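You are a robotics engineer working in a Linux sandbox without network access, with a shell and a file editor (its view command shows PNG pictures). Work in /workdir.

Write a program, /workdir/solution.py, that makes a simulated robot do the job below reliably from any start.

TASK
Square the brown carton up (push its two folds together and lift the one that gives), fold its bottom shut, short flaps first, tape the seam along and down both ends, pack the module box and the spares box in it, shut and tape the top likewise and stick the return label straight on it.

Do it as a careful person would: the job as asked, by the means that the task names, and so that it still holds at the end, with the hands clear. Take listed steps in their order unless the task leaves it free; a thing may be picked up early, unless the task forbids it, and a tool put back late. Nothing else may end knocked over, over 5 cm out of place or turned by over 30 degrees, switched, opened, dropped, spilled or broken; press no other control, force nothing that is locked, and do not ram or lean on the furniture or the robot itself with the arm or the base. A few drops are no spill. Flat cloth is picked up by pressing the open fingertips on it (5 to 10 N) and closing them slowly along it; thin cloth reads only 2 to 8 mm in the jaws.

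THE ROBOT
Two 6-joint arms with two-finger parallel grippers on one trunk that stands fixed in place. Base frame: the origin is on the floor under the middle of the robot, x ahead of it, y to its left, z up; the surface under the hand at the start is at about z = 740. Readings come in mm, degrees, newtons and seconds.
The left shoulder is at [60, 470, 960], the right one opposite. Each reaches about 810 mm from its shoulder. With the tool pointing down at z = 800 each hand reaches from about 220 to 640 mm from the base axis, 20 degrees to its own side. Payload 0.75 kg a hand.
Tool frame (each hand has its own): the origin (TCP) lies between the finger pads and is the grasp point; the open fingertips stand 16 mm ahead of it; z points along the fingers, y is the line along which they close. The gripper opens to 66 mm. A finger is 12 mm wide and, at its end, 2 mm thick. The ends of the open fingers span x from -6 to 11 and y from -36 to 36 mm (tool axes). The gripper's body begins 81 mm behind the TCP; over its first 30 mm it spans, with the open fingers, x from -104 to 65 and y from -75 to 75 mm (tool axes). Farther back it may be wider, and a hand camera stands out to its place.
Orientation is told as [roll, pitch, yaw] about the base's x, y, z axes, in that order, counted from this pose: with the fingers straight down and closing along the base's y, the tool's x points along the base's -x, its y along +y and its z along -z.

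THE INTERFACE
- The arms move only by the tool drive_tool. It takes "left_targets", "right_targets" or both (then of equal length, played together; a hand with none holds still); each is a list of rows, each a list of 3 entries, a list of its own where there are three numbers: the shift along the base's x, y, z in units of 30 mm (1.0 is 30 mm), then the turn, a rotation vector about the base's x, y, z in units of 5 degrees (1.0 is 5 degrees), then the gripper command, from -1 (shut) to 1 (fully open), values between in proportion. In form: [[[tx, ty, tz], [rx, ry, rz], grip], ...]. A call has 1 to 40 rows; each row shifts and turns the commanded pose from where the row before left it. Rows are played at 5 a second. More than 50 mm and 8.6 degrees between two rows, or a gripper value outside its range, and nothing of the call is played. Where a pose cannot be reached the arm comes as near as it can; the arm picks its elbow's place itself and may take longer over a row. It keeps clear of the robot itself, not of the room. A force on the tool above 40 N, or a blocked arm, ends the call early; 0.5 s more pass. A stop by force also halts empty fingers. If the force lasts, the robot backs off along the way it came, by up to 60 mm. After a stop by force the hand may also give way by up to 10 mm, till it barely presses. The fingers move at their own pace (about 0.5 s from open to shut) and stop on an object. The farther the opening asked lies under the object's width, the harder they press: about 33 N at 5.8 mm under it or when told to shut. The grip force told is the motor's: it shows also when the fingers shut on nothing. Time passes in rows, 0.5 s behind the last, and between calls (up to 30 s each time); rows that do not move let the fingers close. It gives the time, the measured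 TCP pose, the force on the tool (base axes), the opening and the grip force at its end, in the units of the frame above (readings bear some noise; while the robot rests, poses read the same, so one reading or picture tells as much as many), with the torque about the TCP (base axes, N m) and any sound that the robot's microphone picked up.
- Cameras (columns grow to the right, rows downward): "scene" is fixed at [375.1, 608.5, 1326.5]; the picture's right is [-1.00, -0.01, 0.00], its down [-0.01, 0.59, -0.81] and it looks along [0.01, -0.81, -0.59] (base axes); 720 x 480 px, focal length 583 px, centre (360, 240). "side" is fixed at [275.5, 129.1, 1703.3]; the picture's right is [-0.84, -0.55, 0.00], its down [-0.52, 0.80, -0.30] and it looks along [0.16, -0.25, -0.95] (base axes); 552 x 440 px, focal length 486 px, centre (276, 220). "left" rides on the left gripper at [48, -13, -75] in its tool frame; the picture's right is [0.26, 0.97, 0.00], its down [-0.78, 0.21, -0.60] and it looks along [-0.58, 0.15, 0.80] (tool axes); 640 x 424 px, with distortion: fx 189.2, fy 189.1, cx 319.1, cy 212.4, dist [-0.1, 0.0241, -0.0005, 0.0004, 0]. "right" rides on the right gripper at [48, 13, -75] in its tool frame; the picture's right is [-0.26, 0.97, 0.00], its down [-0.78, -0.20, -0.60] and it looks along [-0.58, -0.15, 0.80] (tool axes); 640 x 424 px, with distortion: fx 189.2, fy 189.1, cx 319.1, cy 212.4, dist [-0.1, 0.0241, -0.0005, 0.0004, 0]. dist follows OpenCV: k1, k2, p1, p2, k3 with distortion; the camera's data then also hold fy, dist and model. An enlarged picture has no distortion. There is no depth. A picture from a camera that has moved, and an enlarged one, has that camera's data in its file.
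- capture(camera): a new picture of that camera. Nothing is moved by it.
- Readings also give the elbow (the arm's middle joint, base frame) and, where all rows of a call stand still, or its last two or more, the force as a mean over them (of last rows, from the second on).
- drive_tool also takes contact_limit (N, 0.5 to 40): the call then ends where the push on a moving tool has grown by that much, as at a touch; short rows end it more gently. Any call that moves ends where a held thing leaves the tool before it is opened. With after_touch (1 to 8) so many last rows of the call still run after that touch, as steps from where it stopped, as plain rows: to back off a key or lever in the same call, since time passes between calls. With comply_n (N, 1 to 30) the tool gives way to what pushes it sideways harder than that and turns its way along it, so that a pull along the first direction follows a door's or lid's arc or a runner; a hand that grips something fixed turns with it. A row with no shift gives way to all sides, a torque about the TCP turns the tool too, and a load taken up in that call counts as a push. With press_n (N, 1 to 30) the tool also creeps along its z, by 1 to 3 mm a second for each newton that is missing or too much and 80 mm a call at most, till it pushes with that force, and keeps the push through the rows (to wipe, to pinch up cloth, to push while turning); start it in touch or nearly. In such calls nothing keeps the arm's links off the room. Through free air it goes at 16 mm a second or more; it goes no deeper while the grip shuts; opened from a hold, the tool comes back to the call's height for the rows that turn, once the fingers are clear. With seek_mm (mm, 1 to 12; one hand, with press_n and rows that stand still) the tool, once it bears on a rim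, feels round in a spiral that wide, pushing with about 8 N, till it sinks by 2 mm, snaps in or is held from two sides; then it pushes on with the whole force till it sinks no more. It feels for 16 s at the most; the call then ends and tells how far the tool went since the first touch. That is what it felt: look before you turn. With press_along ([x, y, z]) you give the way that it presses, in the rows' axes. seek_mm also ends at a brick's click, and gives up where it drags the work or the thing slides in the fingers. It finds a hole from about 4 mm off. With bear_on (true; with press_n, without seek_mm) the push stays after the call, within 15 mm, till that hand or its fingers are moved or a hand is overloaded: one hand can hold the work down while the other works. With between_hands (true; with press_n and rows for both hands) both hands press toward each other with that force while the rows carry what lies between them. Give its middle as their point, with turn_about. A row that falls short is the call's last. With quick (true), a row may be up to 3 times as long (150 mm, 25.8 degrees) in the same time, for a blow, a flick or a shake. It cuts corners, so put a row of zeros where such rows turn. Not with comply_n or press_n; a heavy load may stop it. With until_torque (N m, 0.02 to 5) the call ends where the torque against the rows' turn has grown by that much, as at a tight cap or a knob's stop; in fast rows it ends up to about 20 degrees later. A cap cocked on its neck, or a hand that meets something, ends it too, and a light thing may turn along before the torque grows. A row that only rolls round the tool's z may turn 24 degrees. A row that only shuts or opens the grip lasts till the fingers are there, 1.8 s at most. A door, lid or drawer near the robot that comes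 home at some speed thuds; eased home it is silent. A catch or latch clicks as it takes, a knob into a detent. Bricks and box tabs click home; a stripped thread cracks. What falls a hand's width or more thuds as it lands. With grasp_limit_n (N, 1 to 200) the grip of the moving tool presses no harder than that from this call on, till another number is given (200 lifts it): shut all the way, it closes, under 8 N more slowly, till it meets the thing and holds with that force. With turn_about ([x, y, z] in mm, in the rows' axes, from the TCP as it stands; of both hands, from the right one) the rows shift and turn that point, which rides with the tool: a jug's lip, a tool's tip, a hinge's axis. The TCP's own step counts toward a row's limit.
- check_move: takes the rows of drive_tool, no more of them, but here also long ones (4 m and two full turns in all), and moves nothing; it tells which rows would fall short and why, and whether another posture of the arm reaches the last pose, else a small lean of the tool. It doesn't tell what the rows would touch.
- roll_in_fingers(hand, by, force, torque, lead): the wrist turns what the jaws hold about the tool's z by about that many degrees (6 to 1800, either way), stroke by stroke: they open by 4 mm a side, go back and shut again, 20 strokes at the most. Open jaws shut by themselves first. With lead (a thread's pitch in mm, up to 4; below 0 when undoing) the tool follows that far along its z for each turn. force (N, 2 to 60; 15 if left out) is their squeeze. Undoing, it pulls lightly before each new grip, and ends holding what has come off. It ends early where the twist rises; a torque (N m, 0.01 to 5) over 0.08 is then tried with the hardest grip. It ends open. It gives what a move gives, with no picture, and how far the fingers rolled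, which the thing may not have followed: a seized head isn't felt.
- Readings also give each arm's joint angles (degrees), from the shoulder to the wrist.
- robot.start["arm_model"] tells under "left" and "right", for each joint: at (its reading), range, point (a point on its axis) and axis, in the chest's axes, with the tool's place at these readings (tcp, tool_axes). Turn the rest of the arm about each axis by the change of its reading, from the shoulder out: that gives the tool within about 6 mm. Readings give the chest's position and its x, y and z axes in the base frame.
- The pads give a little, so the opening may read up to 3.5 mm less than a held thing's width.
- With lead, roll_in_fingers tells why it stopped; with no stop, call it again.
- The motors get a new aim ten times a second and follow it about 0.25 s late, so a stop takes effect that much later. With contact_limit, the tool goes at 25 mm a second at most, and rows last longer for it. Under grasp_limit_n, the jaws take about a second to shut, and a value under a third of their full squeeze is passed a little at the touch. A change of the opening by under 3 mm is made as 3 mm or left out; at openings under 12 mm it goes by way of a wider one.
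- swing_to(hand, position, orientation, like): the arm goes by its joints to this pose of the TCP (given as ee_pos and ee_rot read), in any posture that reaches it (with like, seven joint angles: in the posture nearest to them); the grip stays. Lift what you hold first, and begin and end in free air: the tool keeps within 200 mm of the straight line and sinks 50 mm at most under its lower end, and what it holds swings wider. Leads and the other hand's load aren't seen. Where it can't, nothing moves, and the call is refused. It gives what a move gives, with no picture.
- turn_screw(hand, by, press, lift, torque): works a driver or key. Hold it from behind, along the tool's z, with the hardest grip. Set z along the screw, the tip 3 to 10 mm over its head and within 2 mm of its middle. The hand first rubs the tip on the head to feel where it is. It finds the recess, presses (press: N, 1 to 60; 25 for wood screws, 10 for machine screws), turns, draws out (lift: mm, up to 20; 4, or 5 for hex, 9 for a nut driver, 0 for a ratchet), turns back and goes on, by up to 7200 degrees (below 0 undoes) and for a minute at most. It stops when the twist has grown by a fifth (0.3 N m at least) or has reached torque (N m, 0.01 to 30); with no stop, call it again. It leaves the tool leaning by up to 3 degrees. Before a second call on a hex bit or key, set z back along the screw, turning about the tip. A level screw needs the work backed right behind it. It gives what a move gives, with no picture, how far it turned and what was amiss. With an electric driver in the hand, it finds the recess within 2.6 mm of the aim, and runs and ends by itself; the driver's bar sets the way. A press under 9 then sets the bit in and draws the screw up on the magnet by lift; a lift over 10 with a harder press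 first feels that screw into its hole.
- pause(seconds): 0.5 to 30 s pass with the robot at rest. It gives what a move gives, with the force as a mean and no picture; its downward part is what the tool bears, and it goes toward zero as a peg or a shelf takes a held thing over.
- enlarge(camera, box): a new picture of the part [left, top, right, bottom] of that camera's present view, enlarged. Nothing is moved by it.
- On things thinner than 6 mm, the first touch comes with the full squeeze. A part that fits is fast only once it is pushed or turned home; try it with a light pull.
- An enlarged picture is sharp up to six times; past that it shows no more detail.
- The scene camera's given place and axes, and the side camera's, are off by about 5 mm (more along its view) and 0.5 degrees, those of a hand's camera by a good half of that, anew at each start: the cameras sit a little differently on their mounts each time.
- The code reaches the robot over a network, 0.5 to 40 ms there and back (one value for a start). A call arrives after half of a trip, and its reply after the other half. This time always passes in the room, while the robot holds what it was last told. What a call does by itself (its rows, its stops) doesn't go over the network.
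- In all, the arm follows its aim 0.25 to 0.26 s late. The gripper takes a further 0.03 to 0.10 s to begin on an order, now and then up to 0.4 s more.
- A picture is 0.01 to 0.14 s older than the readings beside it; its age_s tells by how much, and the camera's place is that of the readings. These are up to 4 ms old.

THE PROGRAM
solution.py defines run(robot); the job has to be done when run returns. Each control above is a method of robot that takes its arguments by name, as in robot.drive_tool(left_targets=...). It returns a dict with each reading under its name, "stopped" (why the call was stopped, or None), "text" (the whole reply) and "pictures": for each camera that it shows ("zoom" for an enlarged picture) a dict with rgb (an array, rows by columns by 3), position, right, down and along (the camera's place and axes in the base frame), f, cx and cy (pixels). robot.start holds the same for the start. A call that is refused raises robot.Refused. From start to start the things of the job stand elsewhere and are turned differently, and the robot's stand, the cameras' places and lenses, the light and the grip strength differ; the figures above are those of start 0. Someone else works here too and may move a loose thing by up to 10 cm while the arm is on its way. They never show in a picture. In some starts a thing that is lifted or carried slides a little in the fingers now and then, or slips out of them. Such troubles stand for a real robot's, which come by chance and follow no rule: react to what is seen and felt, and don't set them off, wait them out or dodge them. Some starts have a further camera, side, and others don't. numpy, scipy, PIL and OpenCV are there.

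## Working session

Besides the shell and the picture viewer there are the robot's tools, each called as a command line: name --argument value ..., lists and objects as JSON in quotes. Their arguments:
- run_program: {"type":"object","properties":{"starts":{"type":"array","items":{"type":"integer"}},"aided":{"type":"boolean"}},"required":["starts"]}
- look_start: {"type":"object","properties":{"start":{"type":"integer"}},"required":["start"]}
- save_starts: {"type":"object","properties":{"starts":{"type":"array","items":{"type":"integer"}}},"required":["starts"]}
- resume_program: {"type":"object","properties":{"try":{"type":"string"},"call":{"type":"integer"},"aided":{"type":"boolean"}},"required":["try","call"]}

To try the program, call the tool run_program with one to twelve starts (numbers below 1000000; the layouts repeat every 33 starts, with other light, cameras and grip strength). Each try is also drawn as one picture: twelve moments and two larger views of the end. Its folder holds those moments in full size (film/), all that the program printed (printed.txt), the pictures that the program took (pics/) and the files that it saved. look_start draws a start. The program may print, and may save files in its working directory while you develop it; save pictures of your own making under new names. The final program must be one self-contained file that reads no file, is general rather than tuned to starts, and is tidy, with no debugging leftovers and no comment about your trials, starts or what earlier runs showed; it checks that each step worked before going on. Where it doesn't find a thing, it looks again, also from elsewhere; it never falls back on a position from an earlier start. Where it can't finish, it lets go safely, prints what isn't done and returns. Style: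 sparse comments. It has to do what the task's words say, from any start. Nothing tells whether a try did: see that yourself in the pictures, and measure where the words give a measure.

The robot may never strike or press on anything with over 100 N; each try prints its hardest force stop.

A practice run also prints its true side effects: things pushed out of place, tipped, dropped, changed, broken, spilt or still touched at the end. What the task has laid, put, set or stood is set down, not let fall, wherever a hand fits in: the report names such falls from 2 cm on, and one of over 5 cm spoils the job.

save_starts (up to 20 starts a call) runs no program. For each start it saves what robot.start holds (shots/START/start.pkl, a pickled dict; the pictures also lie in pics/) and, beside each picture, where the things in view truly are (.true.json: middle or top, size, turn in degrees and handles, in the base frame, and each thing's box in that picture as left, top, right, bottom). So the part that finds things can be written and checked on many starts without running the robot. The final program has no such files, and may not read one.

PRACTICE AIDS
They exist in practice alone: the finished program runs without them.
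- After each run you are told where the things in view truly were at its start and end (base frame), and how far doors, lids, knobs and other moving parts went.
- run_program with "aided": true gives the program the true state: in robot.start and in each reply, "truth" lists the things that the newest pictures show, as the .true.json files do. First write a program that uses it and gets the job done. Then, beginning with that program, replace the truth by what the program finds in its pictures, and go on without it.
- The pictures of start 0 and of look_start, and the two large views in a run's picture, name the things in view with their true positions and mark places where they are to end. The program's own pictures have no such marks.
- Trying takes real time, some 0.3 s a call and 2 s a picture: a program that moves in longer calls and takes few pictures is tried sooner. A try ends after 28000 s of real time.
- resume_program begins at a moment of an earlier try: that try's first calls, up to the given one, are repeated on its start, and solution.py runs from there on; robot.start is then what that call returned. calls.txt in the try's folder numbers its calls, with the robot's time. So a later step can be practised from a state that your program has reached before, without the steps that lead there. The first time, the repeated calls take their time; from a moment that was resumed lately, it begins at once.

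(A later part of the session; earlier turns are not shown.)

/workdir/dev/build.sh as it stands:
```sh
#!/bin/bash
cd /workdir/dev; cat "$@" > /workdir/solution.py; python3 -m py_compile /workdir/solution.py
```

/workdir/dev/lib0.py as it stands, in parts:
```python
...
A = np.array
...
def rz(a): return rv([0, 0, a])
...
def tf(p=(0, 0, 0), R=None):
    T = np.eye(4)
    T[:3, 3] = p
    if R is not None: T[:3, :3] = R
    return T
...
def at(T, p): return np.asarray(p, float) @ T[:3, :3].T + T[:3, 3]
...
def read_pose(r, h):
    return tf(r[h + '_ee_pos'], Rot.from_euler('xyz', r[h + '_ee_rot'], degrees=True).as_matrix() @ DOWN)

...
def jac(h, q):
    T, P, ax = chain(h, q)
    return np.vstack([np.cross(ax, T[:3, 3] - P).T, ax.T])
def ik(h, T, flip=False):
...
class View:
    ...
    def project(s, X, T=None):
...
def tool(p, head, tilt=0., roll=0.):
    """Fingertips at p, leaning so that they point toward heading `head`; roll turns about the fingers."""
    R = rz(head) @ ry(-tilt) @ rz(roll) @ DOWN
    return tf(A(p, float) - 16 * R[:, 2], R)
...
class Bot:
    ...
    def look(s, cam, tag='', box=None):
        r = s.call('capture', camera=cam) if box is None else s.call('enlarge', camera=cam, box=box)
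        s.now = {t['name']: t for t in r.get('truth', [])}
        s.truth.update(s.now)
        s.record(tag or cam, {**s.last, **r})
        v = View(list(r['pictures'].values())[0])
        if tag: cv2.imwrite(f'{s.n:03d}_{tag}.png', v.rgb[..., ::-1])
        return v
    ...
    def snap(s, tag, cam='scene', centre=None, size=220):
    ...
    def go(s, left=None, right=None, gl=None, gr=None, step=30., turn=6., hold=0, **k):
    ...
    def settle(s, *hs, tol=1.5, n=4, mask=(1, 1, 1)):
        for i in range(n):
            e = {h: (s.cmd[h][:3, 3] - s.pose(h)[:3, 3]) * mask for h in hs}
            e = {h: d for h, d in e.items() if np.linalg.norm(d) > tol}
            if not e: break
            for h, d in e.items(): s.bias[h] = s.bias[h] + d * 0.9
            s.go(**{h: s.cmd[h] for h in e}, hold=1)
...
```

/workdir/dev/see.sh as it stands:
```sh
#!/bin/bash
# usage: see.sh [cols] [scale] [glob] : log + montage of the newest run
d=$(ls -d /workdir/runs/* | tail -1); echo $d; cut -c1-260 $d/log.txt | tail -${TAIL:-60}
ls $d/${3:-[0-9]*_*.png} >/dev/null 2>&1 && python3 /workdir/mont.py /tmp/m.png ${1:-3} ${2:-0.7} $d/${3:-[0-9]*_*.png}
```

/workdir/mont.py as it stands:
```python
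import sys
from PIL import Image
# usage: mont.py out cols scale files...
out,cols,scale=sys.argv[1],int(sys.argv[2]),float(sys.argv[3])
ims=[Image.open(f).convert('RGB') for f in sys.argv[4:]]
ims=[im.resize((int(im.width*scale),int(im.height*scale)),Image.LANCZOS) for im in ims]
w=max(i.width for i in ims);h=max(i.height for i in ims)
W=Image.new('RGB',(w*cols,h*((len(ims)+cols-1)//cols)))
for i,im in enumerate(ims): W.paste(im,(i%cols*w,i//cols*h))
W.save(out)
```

View /tmp/m.png

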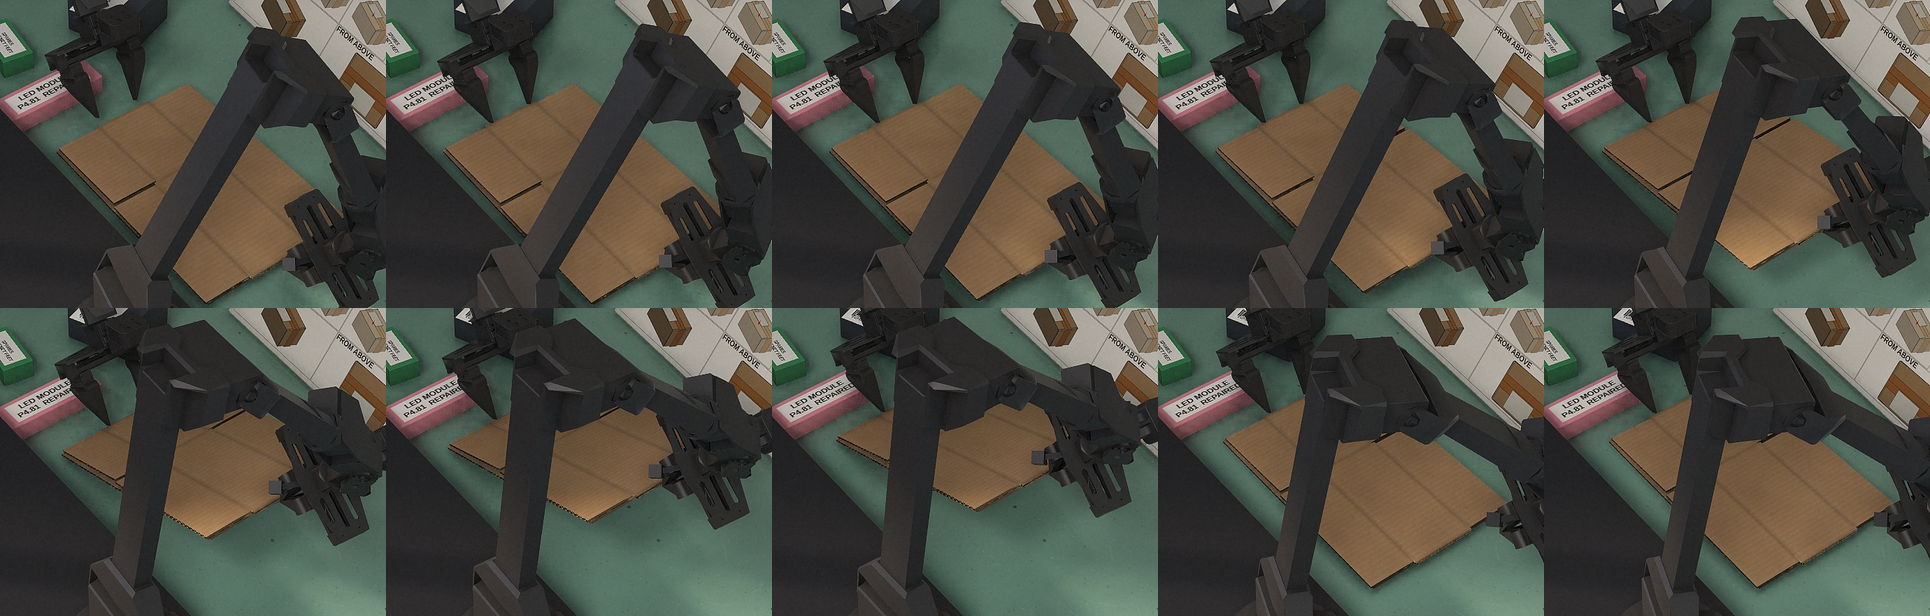

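```bash
cd /workdir/dev; cat >> lib0.py <<'E'
def zoom(b, h, P, w, tag, v=None):
    v = v or b.look(h)
    u = v.project(P)
    return b.look(h, tag, [int(u[0] - w), int(u[1] - w * .66), int(u[0] + w), int(u[1] + w * .66)])
E
cat > t_g.py <<'E'

def main(b):
    C = tf([358.5, -160, 740], rz(-90.2))
    b.go(left=tool(at(C, [-115, 0, 150]), -90, 35), right=tool(at(C, [260, 0, 150]), 90, 25))
    b.go(left=tool(at(C, [-112, 40, 15]), -90, 30), right=tool(at(C, [252, -40, 15]), 90, 25))
    b.settle('left', 'right', tol=3)
    zoom(b, 'left', at(C, [-100, 48, 4]), 50, 'l')
    zoom(b, 'right', at(C, [240, -48, 6]), 50, 'r')
    b.go(right=tool(at(C, [252, -40, 90]), 90, 25))
    b.go(right=tool(at(C, [230, 150, 90]), 180, 0, 0), turn=6)
    b.go(right=tool(at(C, [230, 130, 15]), 180, 10, 0), turn=6)
    zoom(b, 'right', at(C, [230, 118, 6]), 50, 'r')
    b.go(right=tool(at(C, [230, 130, 60]), 180, 10, 0), turn=6)
    b.go(right=tool(at(C, [60, 130, 60]), 170, 0, 0), turn=6)
    b.go(right=tool(at(C, [60, 130, 15]), 170, 0, 0), turn=6)
    zoom(b, 'right', at(C, [60, 118, 6]), 90, 'r')
E
./build.sh lib0.py t_g.py
```

```text
(no output)
```

run_program --starts '[28]'

```text
start 28: the program ran to its end; ended at 16 s after 17 calls; force stops 0; side effects: none; picture: runs/011_start28/film.png
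truly, at the start (base frame, mm): brown carton middle [359.0, -160.0, 742.0], turned -90.0 degrees; module box middle [288.0, 29.0, 755.0], turned 1.0 degrees; brown carton inside top [317.0, -160.0, 813.0], turned -90.0 degrees; spares box middle [296.0, 159.0, 756.0], turned -97.0 degrees; return label middle [446.0, 105.0, 815.0], turned -68.0 degrees; label feeder middle [477.0, 117.0, 777.0], turned -68.0 degrees; brown carton back wall middle [358.0, -300.0, 751.0], turned to 178.0 degrees (shut 90.0, open 0.0); brown carton left wall middle [359.0, -130.0, 748.0], turned to 2.0 degrees (shut 90.0, open 0.0); brown carton back bottom flap middle [274.0, -300.0, 751.0], turned to 0.0 degrees (shut 90.0, open 0.0); brown carton back top flap middle [442.0, -301.0, 751.0], turned to 0.0 degrees (shut 90.0, open 0.0); brown carton right wall middle [358.0, -330.0, 744.0], turned to 2.0 degrees (shut 90.0, open 0.0); brown carton front bottom flap middle [275.0, -160.0, 742.0], turned to 0.0 degrees (shut 90.0, open 0.0); brown carton left bottom flap middle [279.0, -130.0, 748.0], turned to 0.0 degrees (shut 90.0, open 0.0); power socket middle [325.0, 310.0, 749.0], turned 3.0 degrees; guide pin middle [390.0, 310.0, 753.0], turned -87.0 degrees; brown carton front top flap middle [443.0, -161.0, 742.0], turned to 0.0 degrees (shut 90.0, open 0.0)
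truly, at the end (base frame, mm): brown carton middle [359.0, -160.0, 742.0], turned -91.0 degrees; module box middle [288.0, 29.0, 755.0], turned 1.0 degrees; brown carton inside top [317.0, -160.0, 813.0], turned -91.0 degrees; spares box middle [296.0, 159.0, 756.0], turned -97.0 degrees; return label middle [446.0, 105.0, 815.0], turned -68.0 degrees; brown carton front top flap middle [443.0, -161.0, 742.0], turned to 0.0 degrees (shut 90.0, open 0.0); brown carton back top flap middle [441.0, -301.0, 751.0], turned to -0.0 degrees (shut 90.0, open 0.0); brown carton left top flap middle [439.0, -131.0, 748.0], turned to 0.0 degrees (shut 90.0, open 0.0); brown carton left wall middle [359.0, -130.0, 748.0], turned to 2.0 degrees (shut 90.0, open 0.0); brown carton right top flap middle [437.0, -331.0, 744.0], turned to -0.0 degrees (shut 90.0, open 0.0); brown carton left bottom flap middle [279.0, -129.0, 748.0], turned to 0.0 degrees (shut 90.0, open 0.0); brown carton back wall middle [357.0, -300.0, 751.0], turned to 178.0 degrees (shut 90.0, open 0.0); brown carton right wall middle [357.0, -330.0, 744.0], turned to 2.0 degrees (shut 90.0, open 0.0); brown carton front bottom flap middle [275.0, -159.0, 742.0], turned to 0.0 degrees (shut 90.0, open 0.0); label feeder middle [477.0, 117.0, 777.0], turned -68.0 degrees; brown carton back bottom flap middle [273.0, -299.0, 751.0], turned to 0.0 degrees (shut 90.0, open 0.0)
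truly, parts that move: brown carton back wall turns from 90 (shut) to 0 (open) degrees: 178 at the start, 178 to 178 on the way, 178 at the end; brown carton left wall turns from 90 (shut) to 0 (open) degrees: 2 at the start, 2 to 2 on the way, 2 at the end; brown carton back bottom flap turns from 90 (shut) to 0 (open) degrees: 0 at the start, 0 to 0 on the way, 0 at the end; brown carton back top flap turns from 90 (shut) to 0 (open) degrees: 0 at the start, 0 to 0 on the way, -0 at the end; brown carton right wall turns from 90 (shut) to 0 (open) degrees: 2 at the start, 2 to 2 on the way, 2 at the end; brown carton front bottom flap turns from 90 (shut) to 0 (open) degrees: 0 at the start, 0 to 0 on the way, 0 at the end; brown carton left bottom flap turns from 90 (shut) to 0 (open) degrees: 0 at the start, 0 to 0 on the way, 0 at the end; brown carton front top flap turns from 90 (shut) to 0 (open) degrees: 0 at the start, 0 to 0 on the way, 0 at the end
```

```bash
cd /workdir; TAIL=3 dev/see.sh 2 1
```

```text
/workdir/runs/011_start28
[13] r [ 478. -390.  784.] e[ -9.   0. -16.] F[-0.  0. -5.] w66.0
[14] r [ 484. -222.  796.] e[-4. -2. -4.] F[-10.  -6.   2.] w66.0
[15] r [ 488. -221.  755.] e[-0. -1. -0.] F[4. 1. 4.] w66.0
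```

View /tmp/m.png

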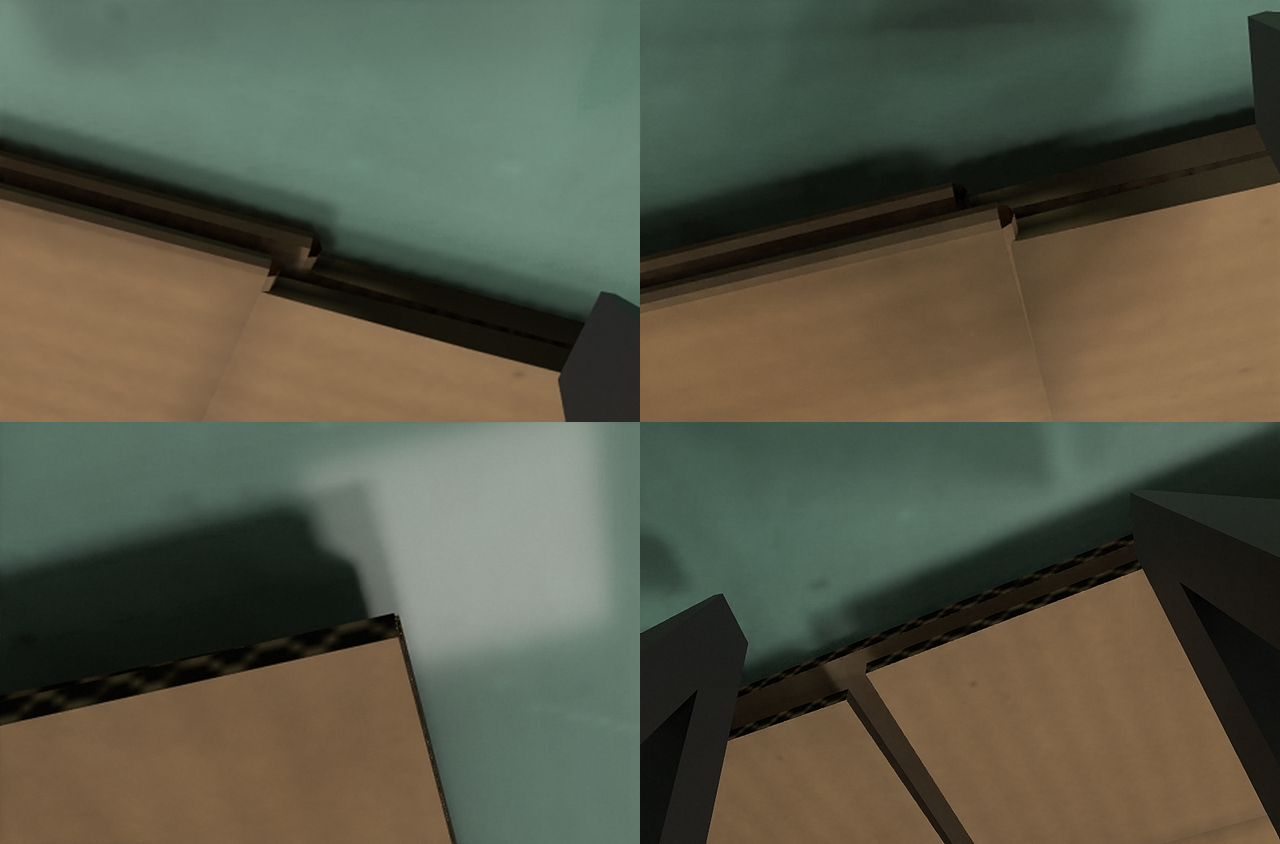

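```bash
cd /workdir/dev; cat > t_sq.py <<'E'

def main(b):
    C = tf([358.5, -160, 740], rz(-90.2))
    mid = at(C, [60, 0, 50])
    L = lambda x, z: tool(at(C, [x, 0, z]), -90, 30, 90)
    Rr = lambda x, z, t=15: tool(at(C, [x, 0, z]), 90, t, 0)
    b.go(left=L(-115, 150), right=Rr(260, 150), gl=-1, gr=0)
    b.go(left=L(-110, 15), right=Rr(255, 18))
    b.settle('left', 'right', tol=2)
    b.go(left=L(-110, 0), right=Rr(255, 4), step=4, hold=1)
    def see():
        b.snap('a', 'side', centre=mid, size=260)
    b.go(left=L(-100, 0), right=Rr(243, 4), step=4, hold=1)
    see()
    for f in (8, 15, 22, 30):
        r = b.go(left=b.cmd['left'], right=tf([0, 0, 4]) @ b.cmd['right'], hold=12, press_n=f, between_hands=True)
        see()
    print(r['text'])
E
./build.sh lib0.py t_sq.py
```

```text
(no output)
```

run_program --starts '[28]' --aided true

```text
start 28: the program ran to its end; ended at 20 s after 14 calls; force stops 2, the hardest at 40 N; side effects: rc carton is still touched; rc carton right is still touched; rc label feed is still touched; rc carton left is still touched; picture: runs/012_start28/film.png
truly, at the start (base frame, mm): brown carton middle [359.0, -160.0, 742.0], turned -90.0 degrees; module box middle [288.0, 29.0, 755.0], turned 1.0 degrees; brown carton inside top [317.0, -160.0, 813.0], turned -90.0 degrees; spares box middle [296.0, 159.0, 756.0], turned -97.0 degrees; return label middle [446.0, 105.0, 815.0], turned -68.0 degrees; label feeder middle [477.0, 117.0, 777.0], turned -68.0 degrees; brown carton back wall middle [358.0, -300.0, 751.0], turned to 178.0 degrees (shut 90.0, open 0.0); brown carton left wall middle [359.0, -130.0, 748.0], turned to 2.0 degrees (shut 90.0, open 0.0); brown carton back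 bottom flap middle [274.0, -300.0, 751.0], turned to 0.0 degrees (shut 90.0, open 0.0); brown carton back top flap middle [442.0, -301.0, 751.0], turned to 0.0 degrees (shut 90.0, open 0.0); brown carton right wall middle [358.0, -330.0, 744.0], turned to 2.0 degrees (shut 90.0, open 0.0); brown carton front bottom flap middle [275.0, -160.0, 742.0], turned to 0.0 degrees (shut 90.0, open 0.0); brown carton left bottom flap middle [279.0, -130.0, 748.0], turned to 0.0 degrees (shut 90.0, open 0.0); power socket middle [325.0, 310.0, 749.0], turned 3.0 degrees; guide pin middle [390.0, 310.0, 753.0], turned -87.0 degrees; brown carton front top flap middle [443.0, -161.0, 742.0], turned to 0.0 degrees (shut 90.0, open 0.0)
truly, at the end (base frame, mm): brown carton middle [420.0, -168.0, 742.0], turned -102.0 degrees; module box middle [288.0, 29.0, 755.0], turned 1.0 degrees; brown carton inside top [379.0, -159.0, 814.0], turned -102.0 degrees; spares box middle [296.0, 159.0, 756.0], turned -97.0 degrees; return label middle [446.0, 105.0, 815.0], turned -68.0 degrees; brown carton right wall middle [384.0, -334.0, 747.0], turned to 4.0 degrees (shut 90.0, open 0.0); brown carton left wall middle [427.0, -139.0, 750.0], turned to 4.0 degrees (shut 90.0, open 0.0); brown carton back wall middle [390.0, -305.0, 755.0], turned to 176.0 degrees (shut 90.0, open 0.0); brown carton right top flap middle [462.0, -352.0, 747.0], turned to -0.0 degrees (shut 90.0, open 0.0); brown carton left bottom flap middle [349.0, -121.0, 750.0], turned to 0.0 degrees (shut 90.0, open 0.0); brown carton right bottom flap middle [306.0, -317.0, 747.0], turned to -0.0 degrees (shut 90.0, open 0.0); brown carton left top flap middle [505.0, -156.0, 751.0], turned to 0.0 degrees (shut 90.0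, open 0.0); brown carton back top flap middle [472.0, -323.0, 756.0], turned to 0.0 degrees (shut 90.0, open 0.0); brown carton back bottom flap middle [308.0, -287.0, 755.0], turned to 0.0 degrees (shut 90.0, open 0.0); brown carton front bottom flap middle [338.0, -150.0, 742.0], turned to 0.0 degrees (shut 90.0, open 0.0); brown carton front top flap middle [502.0, -186.0, 742.0], turned to 0.1 degrees (shut 90.0, open 0.0)
truly, parts that move: brown carton back wall turns from 90 (shut) to 0 (open) degrees: 178 at the start, 176 to 178 on the way, 176 at the end; brown carton left wall turns from 90 (shut) to 0 (open) degrees: 2 at the start, 2 to 4 on the way, 4 at the end; brown carton back bottom flap turns from 90 (shut) to 0 (open) degrees: 0 at the start, 0 to 0 on the way, 0 at the end; brown carton back top flap turns from 90 (shut) to 0 (open) degrees: 0 at the start, 0 to 0 on the way, 0 at the end; brown carton right wall turns from 90 (shut) to 0 (open) degrees: 2 at the start, 2 to 4 on the way, 4 at the end; brown carton front bottom flap turns from 90 (shut) to 0 (open) degrees: 0 at the start, 0 to 0 on the way, 0 at the end; brown carton left bottom flap turns from 90 (shut) to 0 (open) degrees: 0 at the start, 0 to 0 on the way, 0 at the end; brown carton front top flap turns from 90 (shut) to 0 (open) degrees: 0 at the start, 0 to 0.1 on the way, 0.1 at the end
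clock: 20.3
left_ee_pos: [442.2, -61.7, 756.6]
left_ee_rot: [-28.1, -1.4, 7.8]
left_contact_force: [11.5, -13.9, 0.3]
left_mean force: [-9.84, 25.26, 8.01]
left_moment: [0.38, 0.18, 0.03]
left_gripper_width: 0.0
left_grip_force: 21.0
left_joint angles: [50.3, 62.4, 0.0, 49.9, 19.3, 44.4, 46.6]
left_elbow: [247.0, 243.9, 1045.8]
right_ee_pos: [365.9, -408.4, 765.3]
right_ee_rot: [2.2, -12.6, 79.9]
right_contact_force: [-1.9, -2.7, -0.5]
right_mean force: [-5.79, -15.76, -0.45]
right_moment: [-0.19, -0.23, 0.0]
right_gripper_width: 33.0
right_grip_force: 0.1
right_joint angles: [3.3, 20.1, 0.0, 130.5, 25.2, 31.1, -98.7]
right_elbow: [218.9, -461.1, 1221.0]
left joints allow a turn about the tool's z of: [220.0, -130.0]
right joints allow a turn about the tool's z of: [270.0, -70.0]
chest position: [-0.0, 0.2, 960.0]
chest axes: [[1.0, 0.0, 0.0001], [0.0, 1.0, 0.0], [-0.0001, 0.0, 1.0]]
stops so far: 2, the hardest at 40 N
stopped in row 10 (left hand): the force on the tool passed its limit at 40 N (the readings are from after the stop); the commanded pose is now the measured one
```

```bash
cd /workdir; dev/see.sh 5 0.7
```

```text
/workdir/runs/012_start28
[1] l [358. -40. 888.] e[-1.  5. -1.] F[-6.  8.  1.] w0.0 | r [ 357. -420.  896.] e[-0.  0.  6.] F[ 1. -0.  4.] w33.0
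[2] l [357. -46. 753.] e[-1.  4. -2.] F[-6.  9.  4.] w0.0 | r [ 357. -415.  762.] e[-0.  0.  4.] F[-0.  0.  4.] w33.0
[3] l [359. -49. 755.] e[-0.  1.  0.] F[-6. 10.  4.] w0.0 | r [ 356. -414.  759.] e[-1.  0.  1.] F[ 1. -0.  3.] w33.0
[4] l [358. -48. 742.] e[-1.  2.  2.] F[-4.  6.  6.] w0.0 | r [ 356. -415.  746.] e[-1. -0.  1.] F[-1. -0.  4.] w33.0
[5] l [359. -58. 741.] e[-0.  2.  1.] F[-7. 10.  4.] w0.0 | r [ 356. -403.  745.] e[-1. -0.  1.] F[-0.  0.  3.] w33.0
[6] TRUE C[359.0, -160.0, 742.0] y-90.0 t0 babofl 0 batofl 0 bawa 178 frbofl 0 frtofl 0 lebofl 0 letofl 0 lewa 2 ribofl -0 ritofl -0 riwa 2
[7] l [366. -61. 739.] e[ 8. -2. -1.] F[-11.  22.   9.] w0.0 | r [ 356. -404.  745.] e[-2. -1. -3.] F[ 2. -9. -3.] w33.0
[8] TRUE C[363.0, -162.0, 742.0] y-91.0 t0 babofl 0 batofl 0 bawa 178 frbofl 0 frtofl 0 lebofl 0 letofl 0 lewa 2 ribofl -0 ritofl -0 riwa 2
[9] l [376. -63. 739.] e[ 9. -2.  0.] F[-12.  26.  13.] w0.0 | r [ 357. -405.  747.] e[ 1. -1. -2.] F[  0. -16.  -4.] w33.0
[10] TRUE C[370.0, -164.0, 743.0] y-93.0 t0 babofl 0 batofl 0 bawa 178 frbofl 0 frtofl 0 lebofl 0 letofl 0 lewa 2 ribofl -0 ritofl -0 riwa 2
[11] l [391. -64. 739.] e[15. -1.  0.] F[ 4. -4.  0.] w0.0 | r [ 358. -406.  749.] e[ 1. -1. -2.] F[-2.  0.  0.] w33.0 stopped: stopped in row 8 (left hand): the force on the tool passed its limit at 40 N (the readings are from after the stop); the  stops so f
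[12] TRUE C[381.0, -165.0, 743.0] y-95.0 t1 babofl 0 batofl 0 bawa 178 frbofl 0 frtofl 0 lebofl 0 letofl 0 lewa 2 ribofl -0 ritofl -0 riwa 2
[13] l [443. -66. 739.] e[51. -2. -0.] F[ 12. -14.   0.] w0.0 | r [ 367. -404.  751.] e[ 8.  2. -2.] F[-2. -3. -0.] w33.0 stopped: stopped in row 10 (left hand): the force on the tool passed its limit at 40 N (the readings are from after the stop); the stops s
[14] TRUE C[420.0, -168.0, 742.0] y-102.0 t0 babofl 0 batofl 0 bawa 176 frbofl 0 frtofl 0 lebofl 0 letofl 0 lewa 4 ribofl -0 ritofl -0 riwa 4
```

```bash
cd /workdir/dev; cat > t_k.py <<'E'

def main(b):
    for h, p, hd, t in (('right', [420, -440, 740], 0, 0), ('left', [390, -20, 740], -60, 25)):
        P = lambda d: tool(A(p) + d, hd, t)
        b.go(**{h: P([0, 0, 120]), 'g' + h[0]: -1})
        b.go(**{h: P([0, 0, 10])})
        for z in (0, -10, -20, -30, -40):
            b.go(**{h: P([0, 0, z])}, step=5, hold=4)
        for d in ([10, 0], [20, 0], [0, 0], [-10, 0], [-20, 0], [0, 0], [0, 10], [0, 20], [0, 0], [0, -10], [0, -20], [0, 0]):
            b.go(**{h: P(d + [-40])}, step=5, hold=4)
        for z in (-30, -20, -10, 0, 10, 20):
            b.go(**{h: P([0, 0, z])}, step=5, hold=4)
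        b.go(**{h: P([0, 0, 150])})
E
./build.sh lib0.py t_k.py
```

```text
(no output)
```

run_program --starts '[28]'

```text
start 28: the program ran to its end; ended at 90 s after 52 calls; force stops 29, the hardest at 59 N; side effects: none; picture: runs/013_start28/film.png
truly, at the start (base frame, mm): brown carton middle [359.0, -160.0, 742.0], turned -90.0 degrees; module box middle [288.0, 29.0, 755.0], turned 1.0 degrees; brown carton inside top [317.0, -160.0, 813.0], turned -90.0 degrees; spares box middle [296.0, 159.0, 756.0], turned -97.0 degrees; return label middle [446.0, 105.0, 815.0], turned -68.0 degrees; label feeder middle [477.0, 117.0, 777.0], turned -68.0 degrees; brown carton back wall middle [358.0, -300.0, 751.0], turned to 178.0 degrees (shut 90.0, open 0.0); brown carton left wall middle [359.0, -130.0, 748.0], turned to 2.0 degrees (shut 90.0, open 0.0); brown carton back bottom flap middle [274.0, -300.0, 751.0], turned to 0.0 degrees (shut 90.0, open 0.0); brown carton back top flap middle [442.0, -301.0, 751.0], turned to 0.0 degrees (shut 90.0, open 0.0); brown carton right wall middle [358.0, -330.0, 744.0], turned to 2.0 degrees (shut 90.0, open 0.0); brown carton front bottom flap middle [275.0, -160.0, 742.0], turned to 0.0 degrees (shut 90.0, open 0.0); brown carton left bottom flap middle [279.0, -130.0, 748.0], turned to 0.0 degrees (shut 90.0, open 0.0); power socket middle [325.0, 310.0, 749.0], turned 3.0 degrees; guide pin middle [390.0, 310.0, 753.0], turned -87.0 degrees; brown carton front top flap middle [443.0, -161.0, 742.0], turned to 0.0 degrees (shut 90.0, open 0.0)
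truly, at the end (base frame, mm): brown carton middle [359.0, -160.0, 742.0], turned -90.0 degrees; module box middle [288.0, 29.0, 755.0], turned 1.0 degrees; brown carton inside top [317.0, -160.0, 813.0], turned -90.0 degrees; spares box middle [296.0, 159.0, 756.0], turned -97.0 degrees; return label middle [446.0, 105.0, 815.0], turned -68.0 degrees; brown carton left wall middle [359.0, -130.0, 748.0], turned to 2.0 degrees (shut 90.0, open 0.0); brown carton right top flap middle [438.0, -331.0, 744.0], turned to -0.0 degrees (shut 90.0, open 0.0); brown carton left top flap middle [439.0, -131.0, 748.0], turned to 0.0 degrees (shut 90.0, open 0.0); label feeder middle [477.0, 117.0, 777.0], turned -68.0 degrees; brown carton right wall middle [358.0, -330.0, 744.0], turned to 2.0 degrees (shut 90.0, open 0.0); brown carton back top flap middle [442.0, -301.0, 751.0], turned to 0.0 degrees (shut 90.0, open 0.0); blue tape gun middle [513.0, -564.0, 769.0], turned 6.0 degrees; brown carton left bottom flap middle [279.0, -130.0, 748.0], turned to 0.0 degrees (shut 90.0, open 0.0); brown carton back wall middle [358.0, -300.0, 751.0], turned to 178.0 degrees (shut 90.0, open 0.0); brown carton front top flap middle [443.0, -161.0, 742.0], turned to 0.0 degrees (shut 90.0, open 0.0); brown carton front bottom flap middle [275.0, -160.0, 742.0], turned to 0.0 degrees (shut 90.0, open 0.0)
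truly, parts that move: brown carton back wall turns from 90 (shut) to 0 (open) degrees: 178 at the start, 178 to 178 on the way, 178 at the end; brown carton left wall turns from 90 (shut) to 0 (open) degrees: 2 at the start, 2 to 2 on the way, 2 at the end; brown carton back bottom flap turns from 90 (shut) to 0 (open) degrees: 0 at the start, 0 to 0 on the way, 0 at the end; brown carton back top flap turns from 90 (shut) to 0 (open) degrees: 0 at the start, 0 to 0 on the way, 0 at the end; brown carton right wall turns from 90 (shut) to 0 (open) degrees: 2 at the start, 2 to 2 on the way, 2 at the end; brown carton front bottom flap turns from 90 (shut) to 0 (open) degrees: 0 at the start, 0 to 0 on the way, 0 at the end; brown carton left bottom flap turns from 90 (shut) to 0 (open) degrees: 0 at the start, 0 to 0 on the way, 0 at the end; brown carton front top flap turns from 90 (shut) to 0 (open) degrees: 0 at the start, 0 to 0 on the way, 0 at the end
```

```bash
cd /workdir/dev; cat > an_k.py <<'E'
for f in ('lib0','vis0','dbg'): exec(open(f'/workdir/dev/{f}.py').read())
import glob
L=pickle.load(open(sorted(glob.glob('/workdir/runs/*'))[-1]+'/log.pkl','rb'))
for h in ('right','left'):
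    for e in L:
        r=e['r']
        if h+'_mean force' not in r or e['state']['grip'][h]>0 or r[h+'_ee_pos'][2]>800: continue
        P=read_pose(r,h); q=ik(h,P); qc=ik(h,e['state']['raw'][h]); J=jac(h,q); F=A(r[h+'_mean force'])
        print(h[0],(P[:3,3]-e['state']['raw'][h][:3,3]).round(0),'F',F.round(0),'M',r[h+'_moment'],'dq',(q-qc).round(1),'tau',(J[:3].T@F/1000+J[3:].T@A(r[h+'_moment'])).round(1), 'STOP' if r['stopped'] else '')
E
python3 an_k.py
```

```text
r [-2. -1.  5.] F [ 1. -0.  4.] M [-0.06, 0.29, 0.06] dq [-0.4 -1.2  0.9  0.6 -0.3 -1.1] tau [ 0.  -1.5 -1.1 -0.1 -0.  -0.1] 
r [-1. -1. 11.] F [-5. -1. 25.] M [-0.02, 0.68, -0.03] dq [-0.4 -2.3  1.   0.6  0.6 -1.2] tau [-0.2 -7.4 -1.5 -0.   1.6  0. ] 
r [-1.  1. 11.] F [-21.  -1.  32.] M [0.04, 0.25, 0.0] dq [ 0.2 -2.2  0.8 -0.1  0.8 -0.2] tau [ 0.2 -7.2  3.8  0.1  4.3 -0. ] 
r [-1.  1.  2.] F [-10.  -0.   7.] M [0.02, -0.18, 0.02] dq [ 0.2 -0.5  0.6 -0.1 -0.4 -0. ] tau [ 0.3 -0.7  3.   0.1  1.7 -0. ] 
r [-5.  0. -8.] F [ 1.  0. -7.] M [0.03, -0.28, -0.05] dq [ 0.1  0.9  0.6 -0.1 -1.   0.1] tau [ 0.1  2.1  0.5  0.1 -0.5  0.1] 
r [-4.  0. -8.] F [-1.  0. -7.] M [0.03, -0.28, 0.01] dq [ 0.1  1.   0.5 -0.  -0.7 -0.1] tau [ 0.1  2.5  1.4  0.  -0.1 -0. ] 
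l [-3.  2.  3.] F [-3.  4.  5.] M [0.22, 0.08, -0.06] dq [-0.3 -0.9  1.   2.4  0.1 -2.4] tau [ 0.5 -1.6  0.5 -0.   0.8 -0.1] 
l [-2.  2. 12.] F [-10.  15.  21.] M [0.43, 0.18, 0.02] dq [-0.3 -2.   1.3  2.5  0.8 -2.2] tau [ 0.1 -8.1  0.4 -0.   1.9  0. ] 
l [0. 0. 0.] F [-9. 18. 36.] M [0.2, 0.11, -0.05] dq [0. 0. 0. 0. 0. 0.] tau [ -1.6 -17.1  -4.6  -0.2   0.1  -0. ] STOP
l [27. -9. 43.] F [ 1.  4. 30.] M [0.4, 0.07, -0.13] dq [-1.6 -3.4 -1.3 -0.5 -0.2 -0.3] tau [ -1.7 -17.   -8.6  -0.3  -2.2  -0.2] 
l [  7. -19.  42.] F [-10.  14.  30.] M [-0.02, 0.07, 0.09] dq [ 0.5 -3.7 -0.8 -0.3 -0.2  1.1] tau [  0.4 -14.4  -3.8   0.2  -0.    0.1] 
l [  7. -29.  43.] F [  6. -12.  21.] M [0.14, 0.15, 0.0] dq [ 1.2 -3.  -1.9 -0.4 -1.2  1.3] tau [  1.2 -15.  -11.7   0.4  -4.2   0. ] 
l [ 11. -14.  33.] F [-4.  5. 20.] M [-0.04, -0.14, -0.05] dq [-0.1 -2.5 -0.9 -0.1 -0.6  0. ] tau [  0.2 -10.9  -4.6  -0.   -1.   -0.1] 
l [ 10. -13.  23.] F [ 5. -7.  8.] M [-0.32, -0.22, -0.02] dq [-0.  -1.3 -1.3 -0.2 -1.1  0.3] tau [-0.  -7.2 -6.3  0.1 -2.7 -0. ] 
l [ 7. -8. 13.] F [  8. -11.   3.] M [-0.29, -0.18, 0.03] dq [-0.  -0.6 -0.9 -0.3 -0.9  0.4] tau [-0.3 -4.8 -6.2  0.1 -3.   0. ] 
l [ 4. -4.  3.] F [  8. -10.  -2.] M [-0.26, -0.12, 0.04] dq [-0.   0.3 -0.9 -0.4 -0.2  0.5] tau [-0.3 -1.8 -4.3  0.1 -2.4  0. ] 
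l [ 0.  1. -7.] F [  8. -11.  -6.] M [-0.26, -0.08, 0.06] dq [ 0.   1.  -0.5 -0.4  0.   0.6] tau [-0.4  0.6 -3.2  0.1 -2.2  0.1] 
l [ -1.   2. -12.] F [ 6. -9. -7.] M [-0.21, -0.08, 0.04] dq [ 0.   1.4 -0.5 -0.3  0.2  0.5] tau [-0.2  2.  -1.7  0.  -1.5  0.1] 
```

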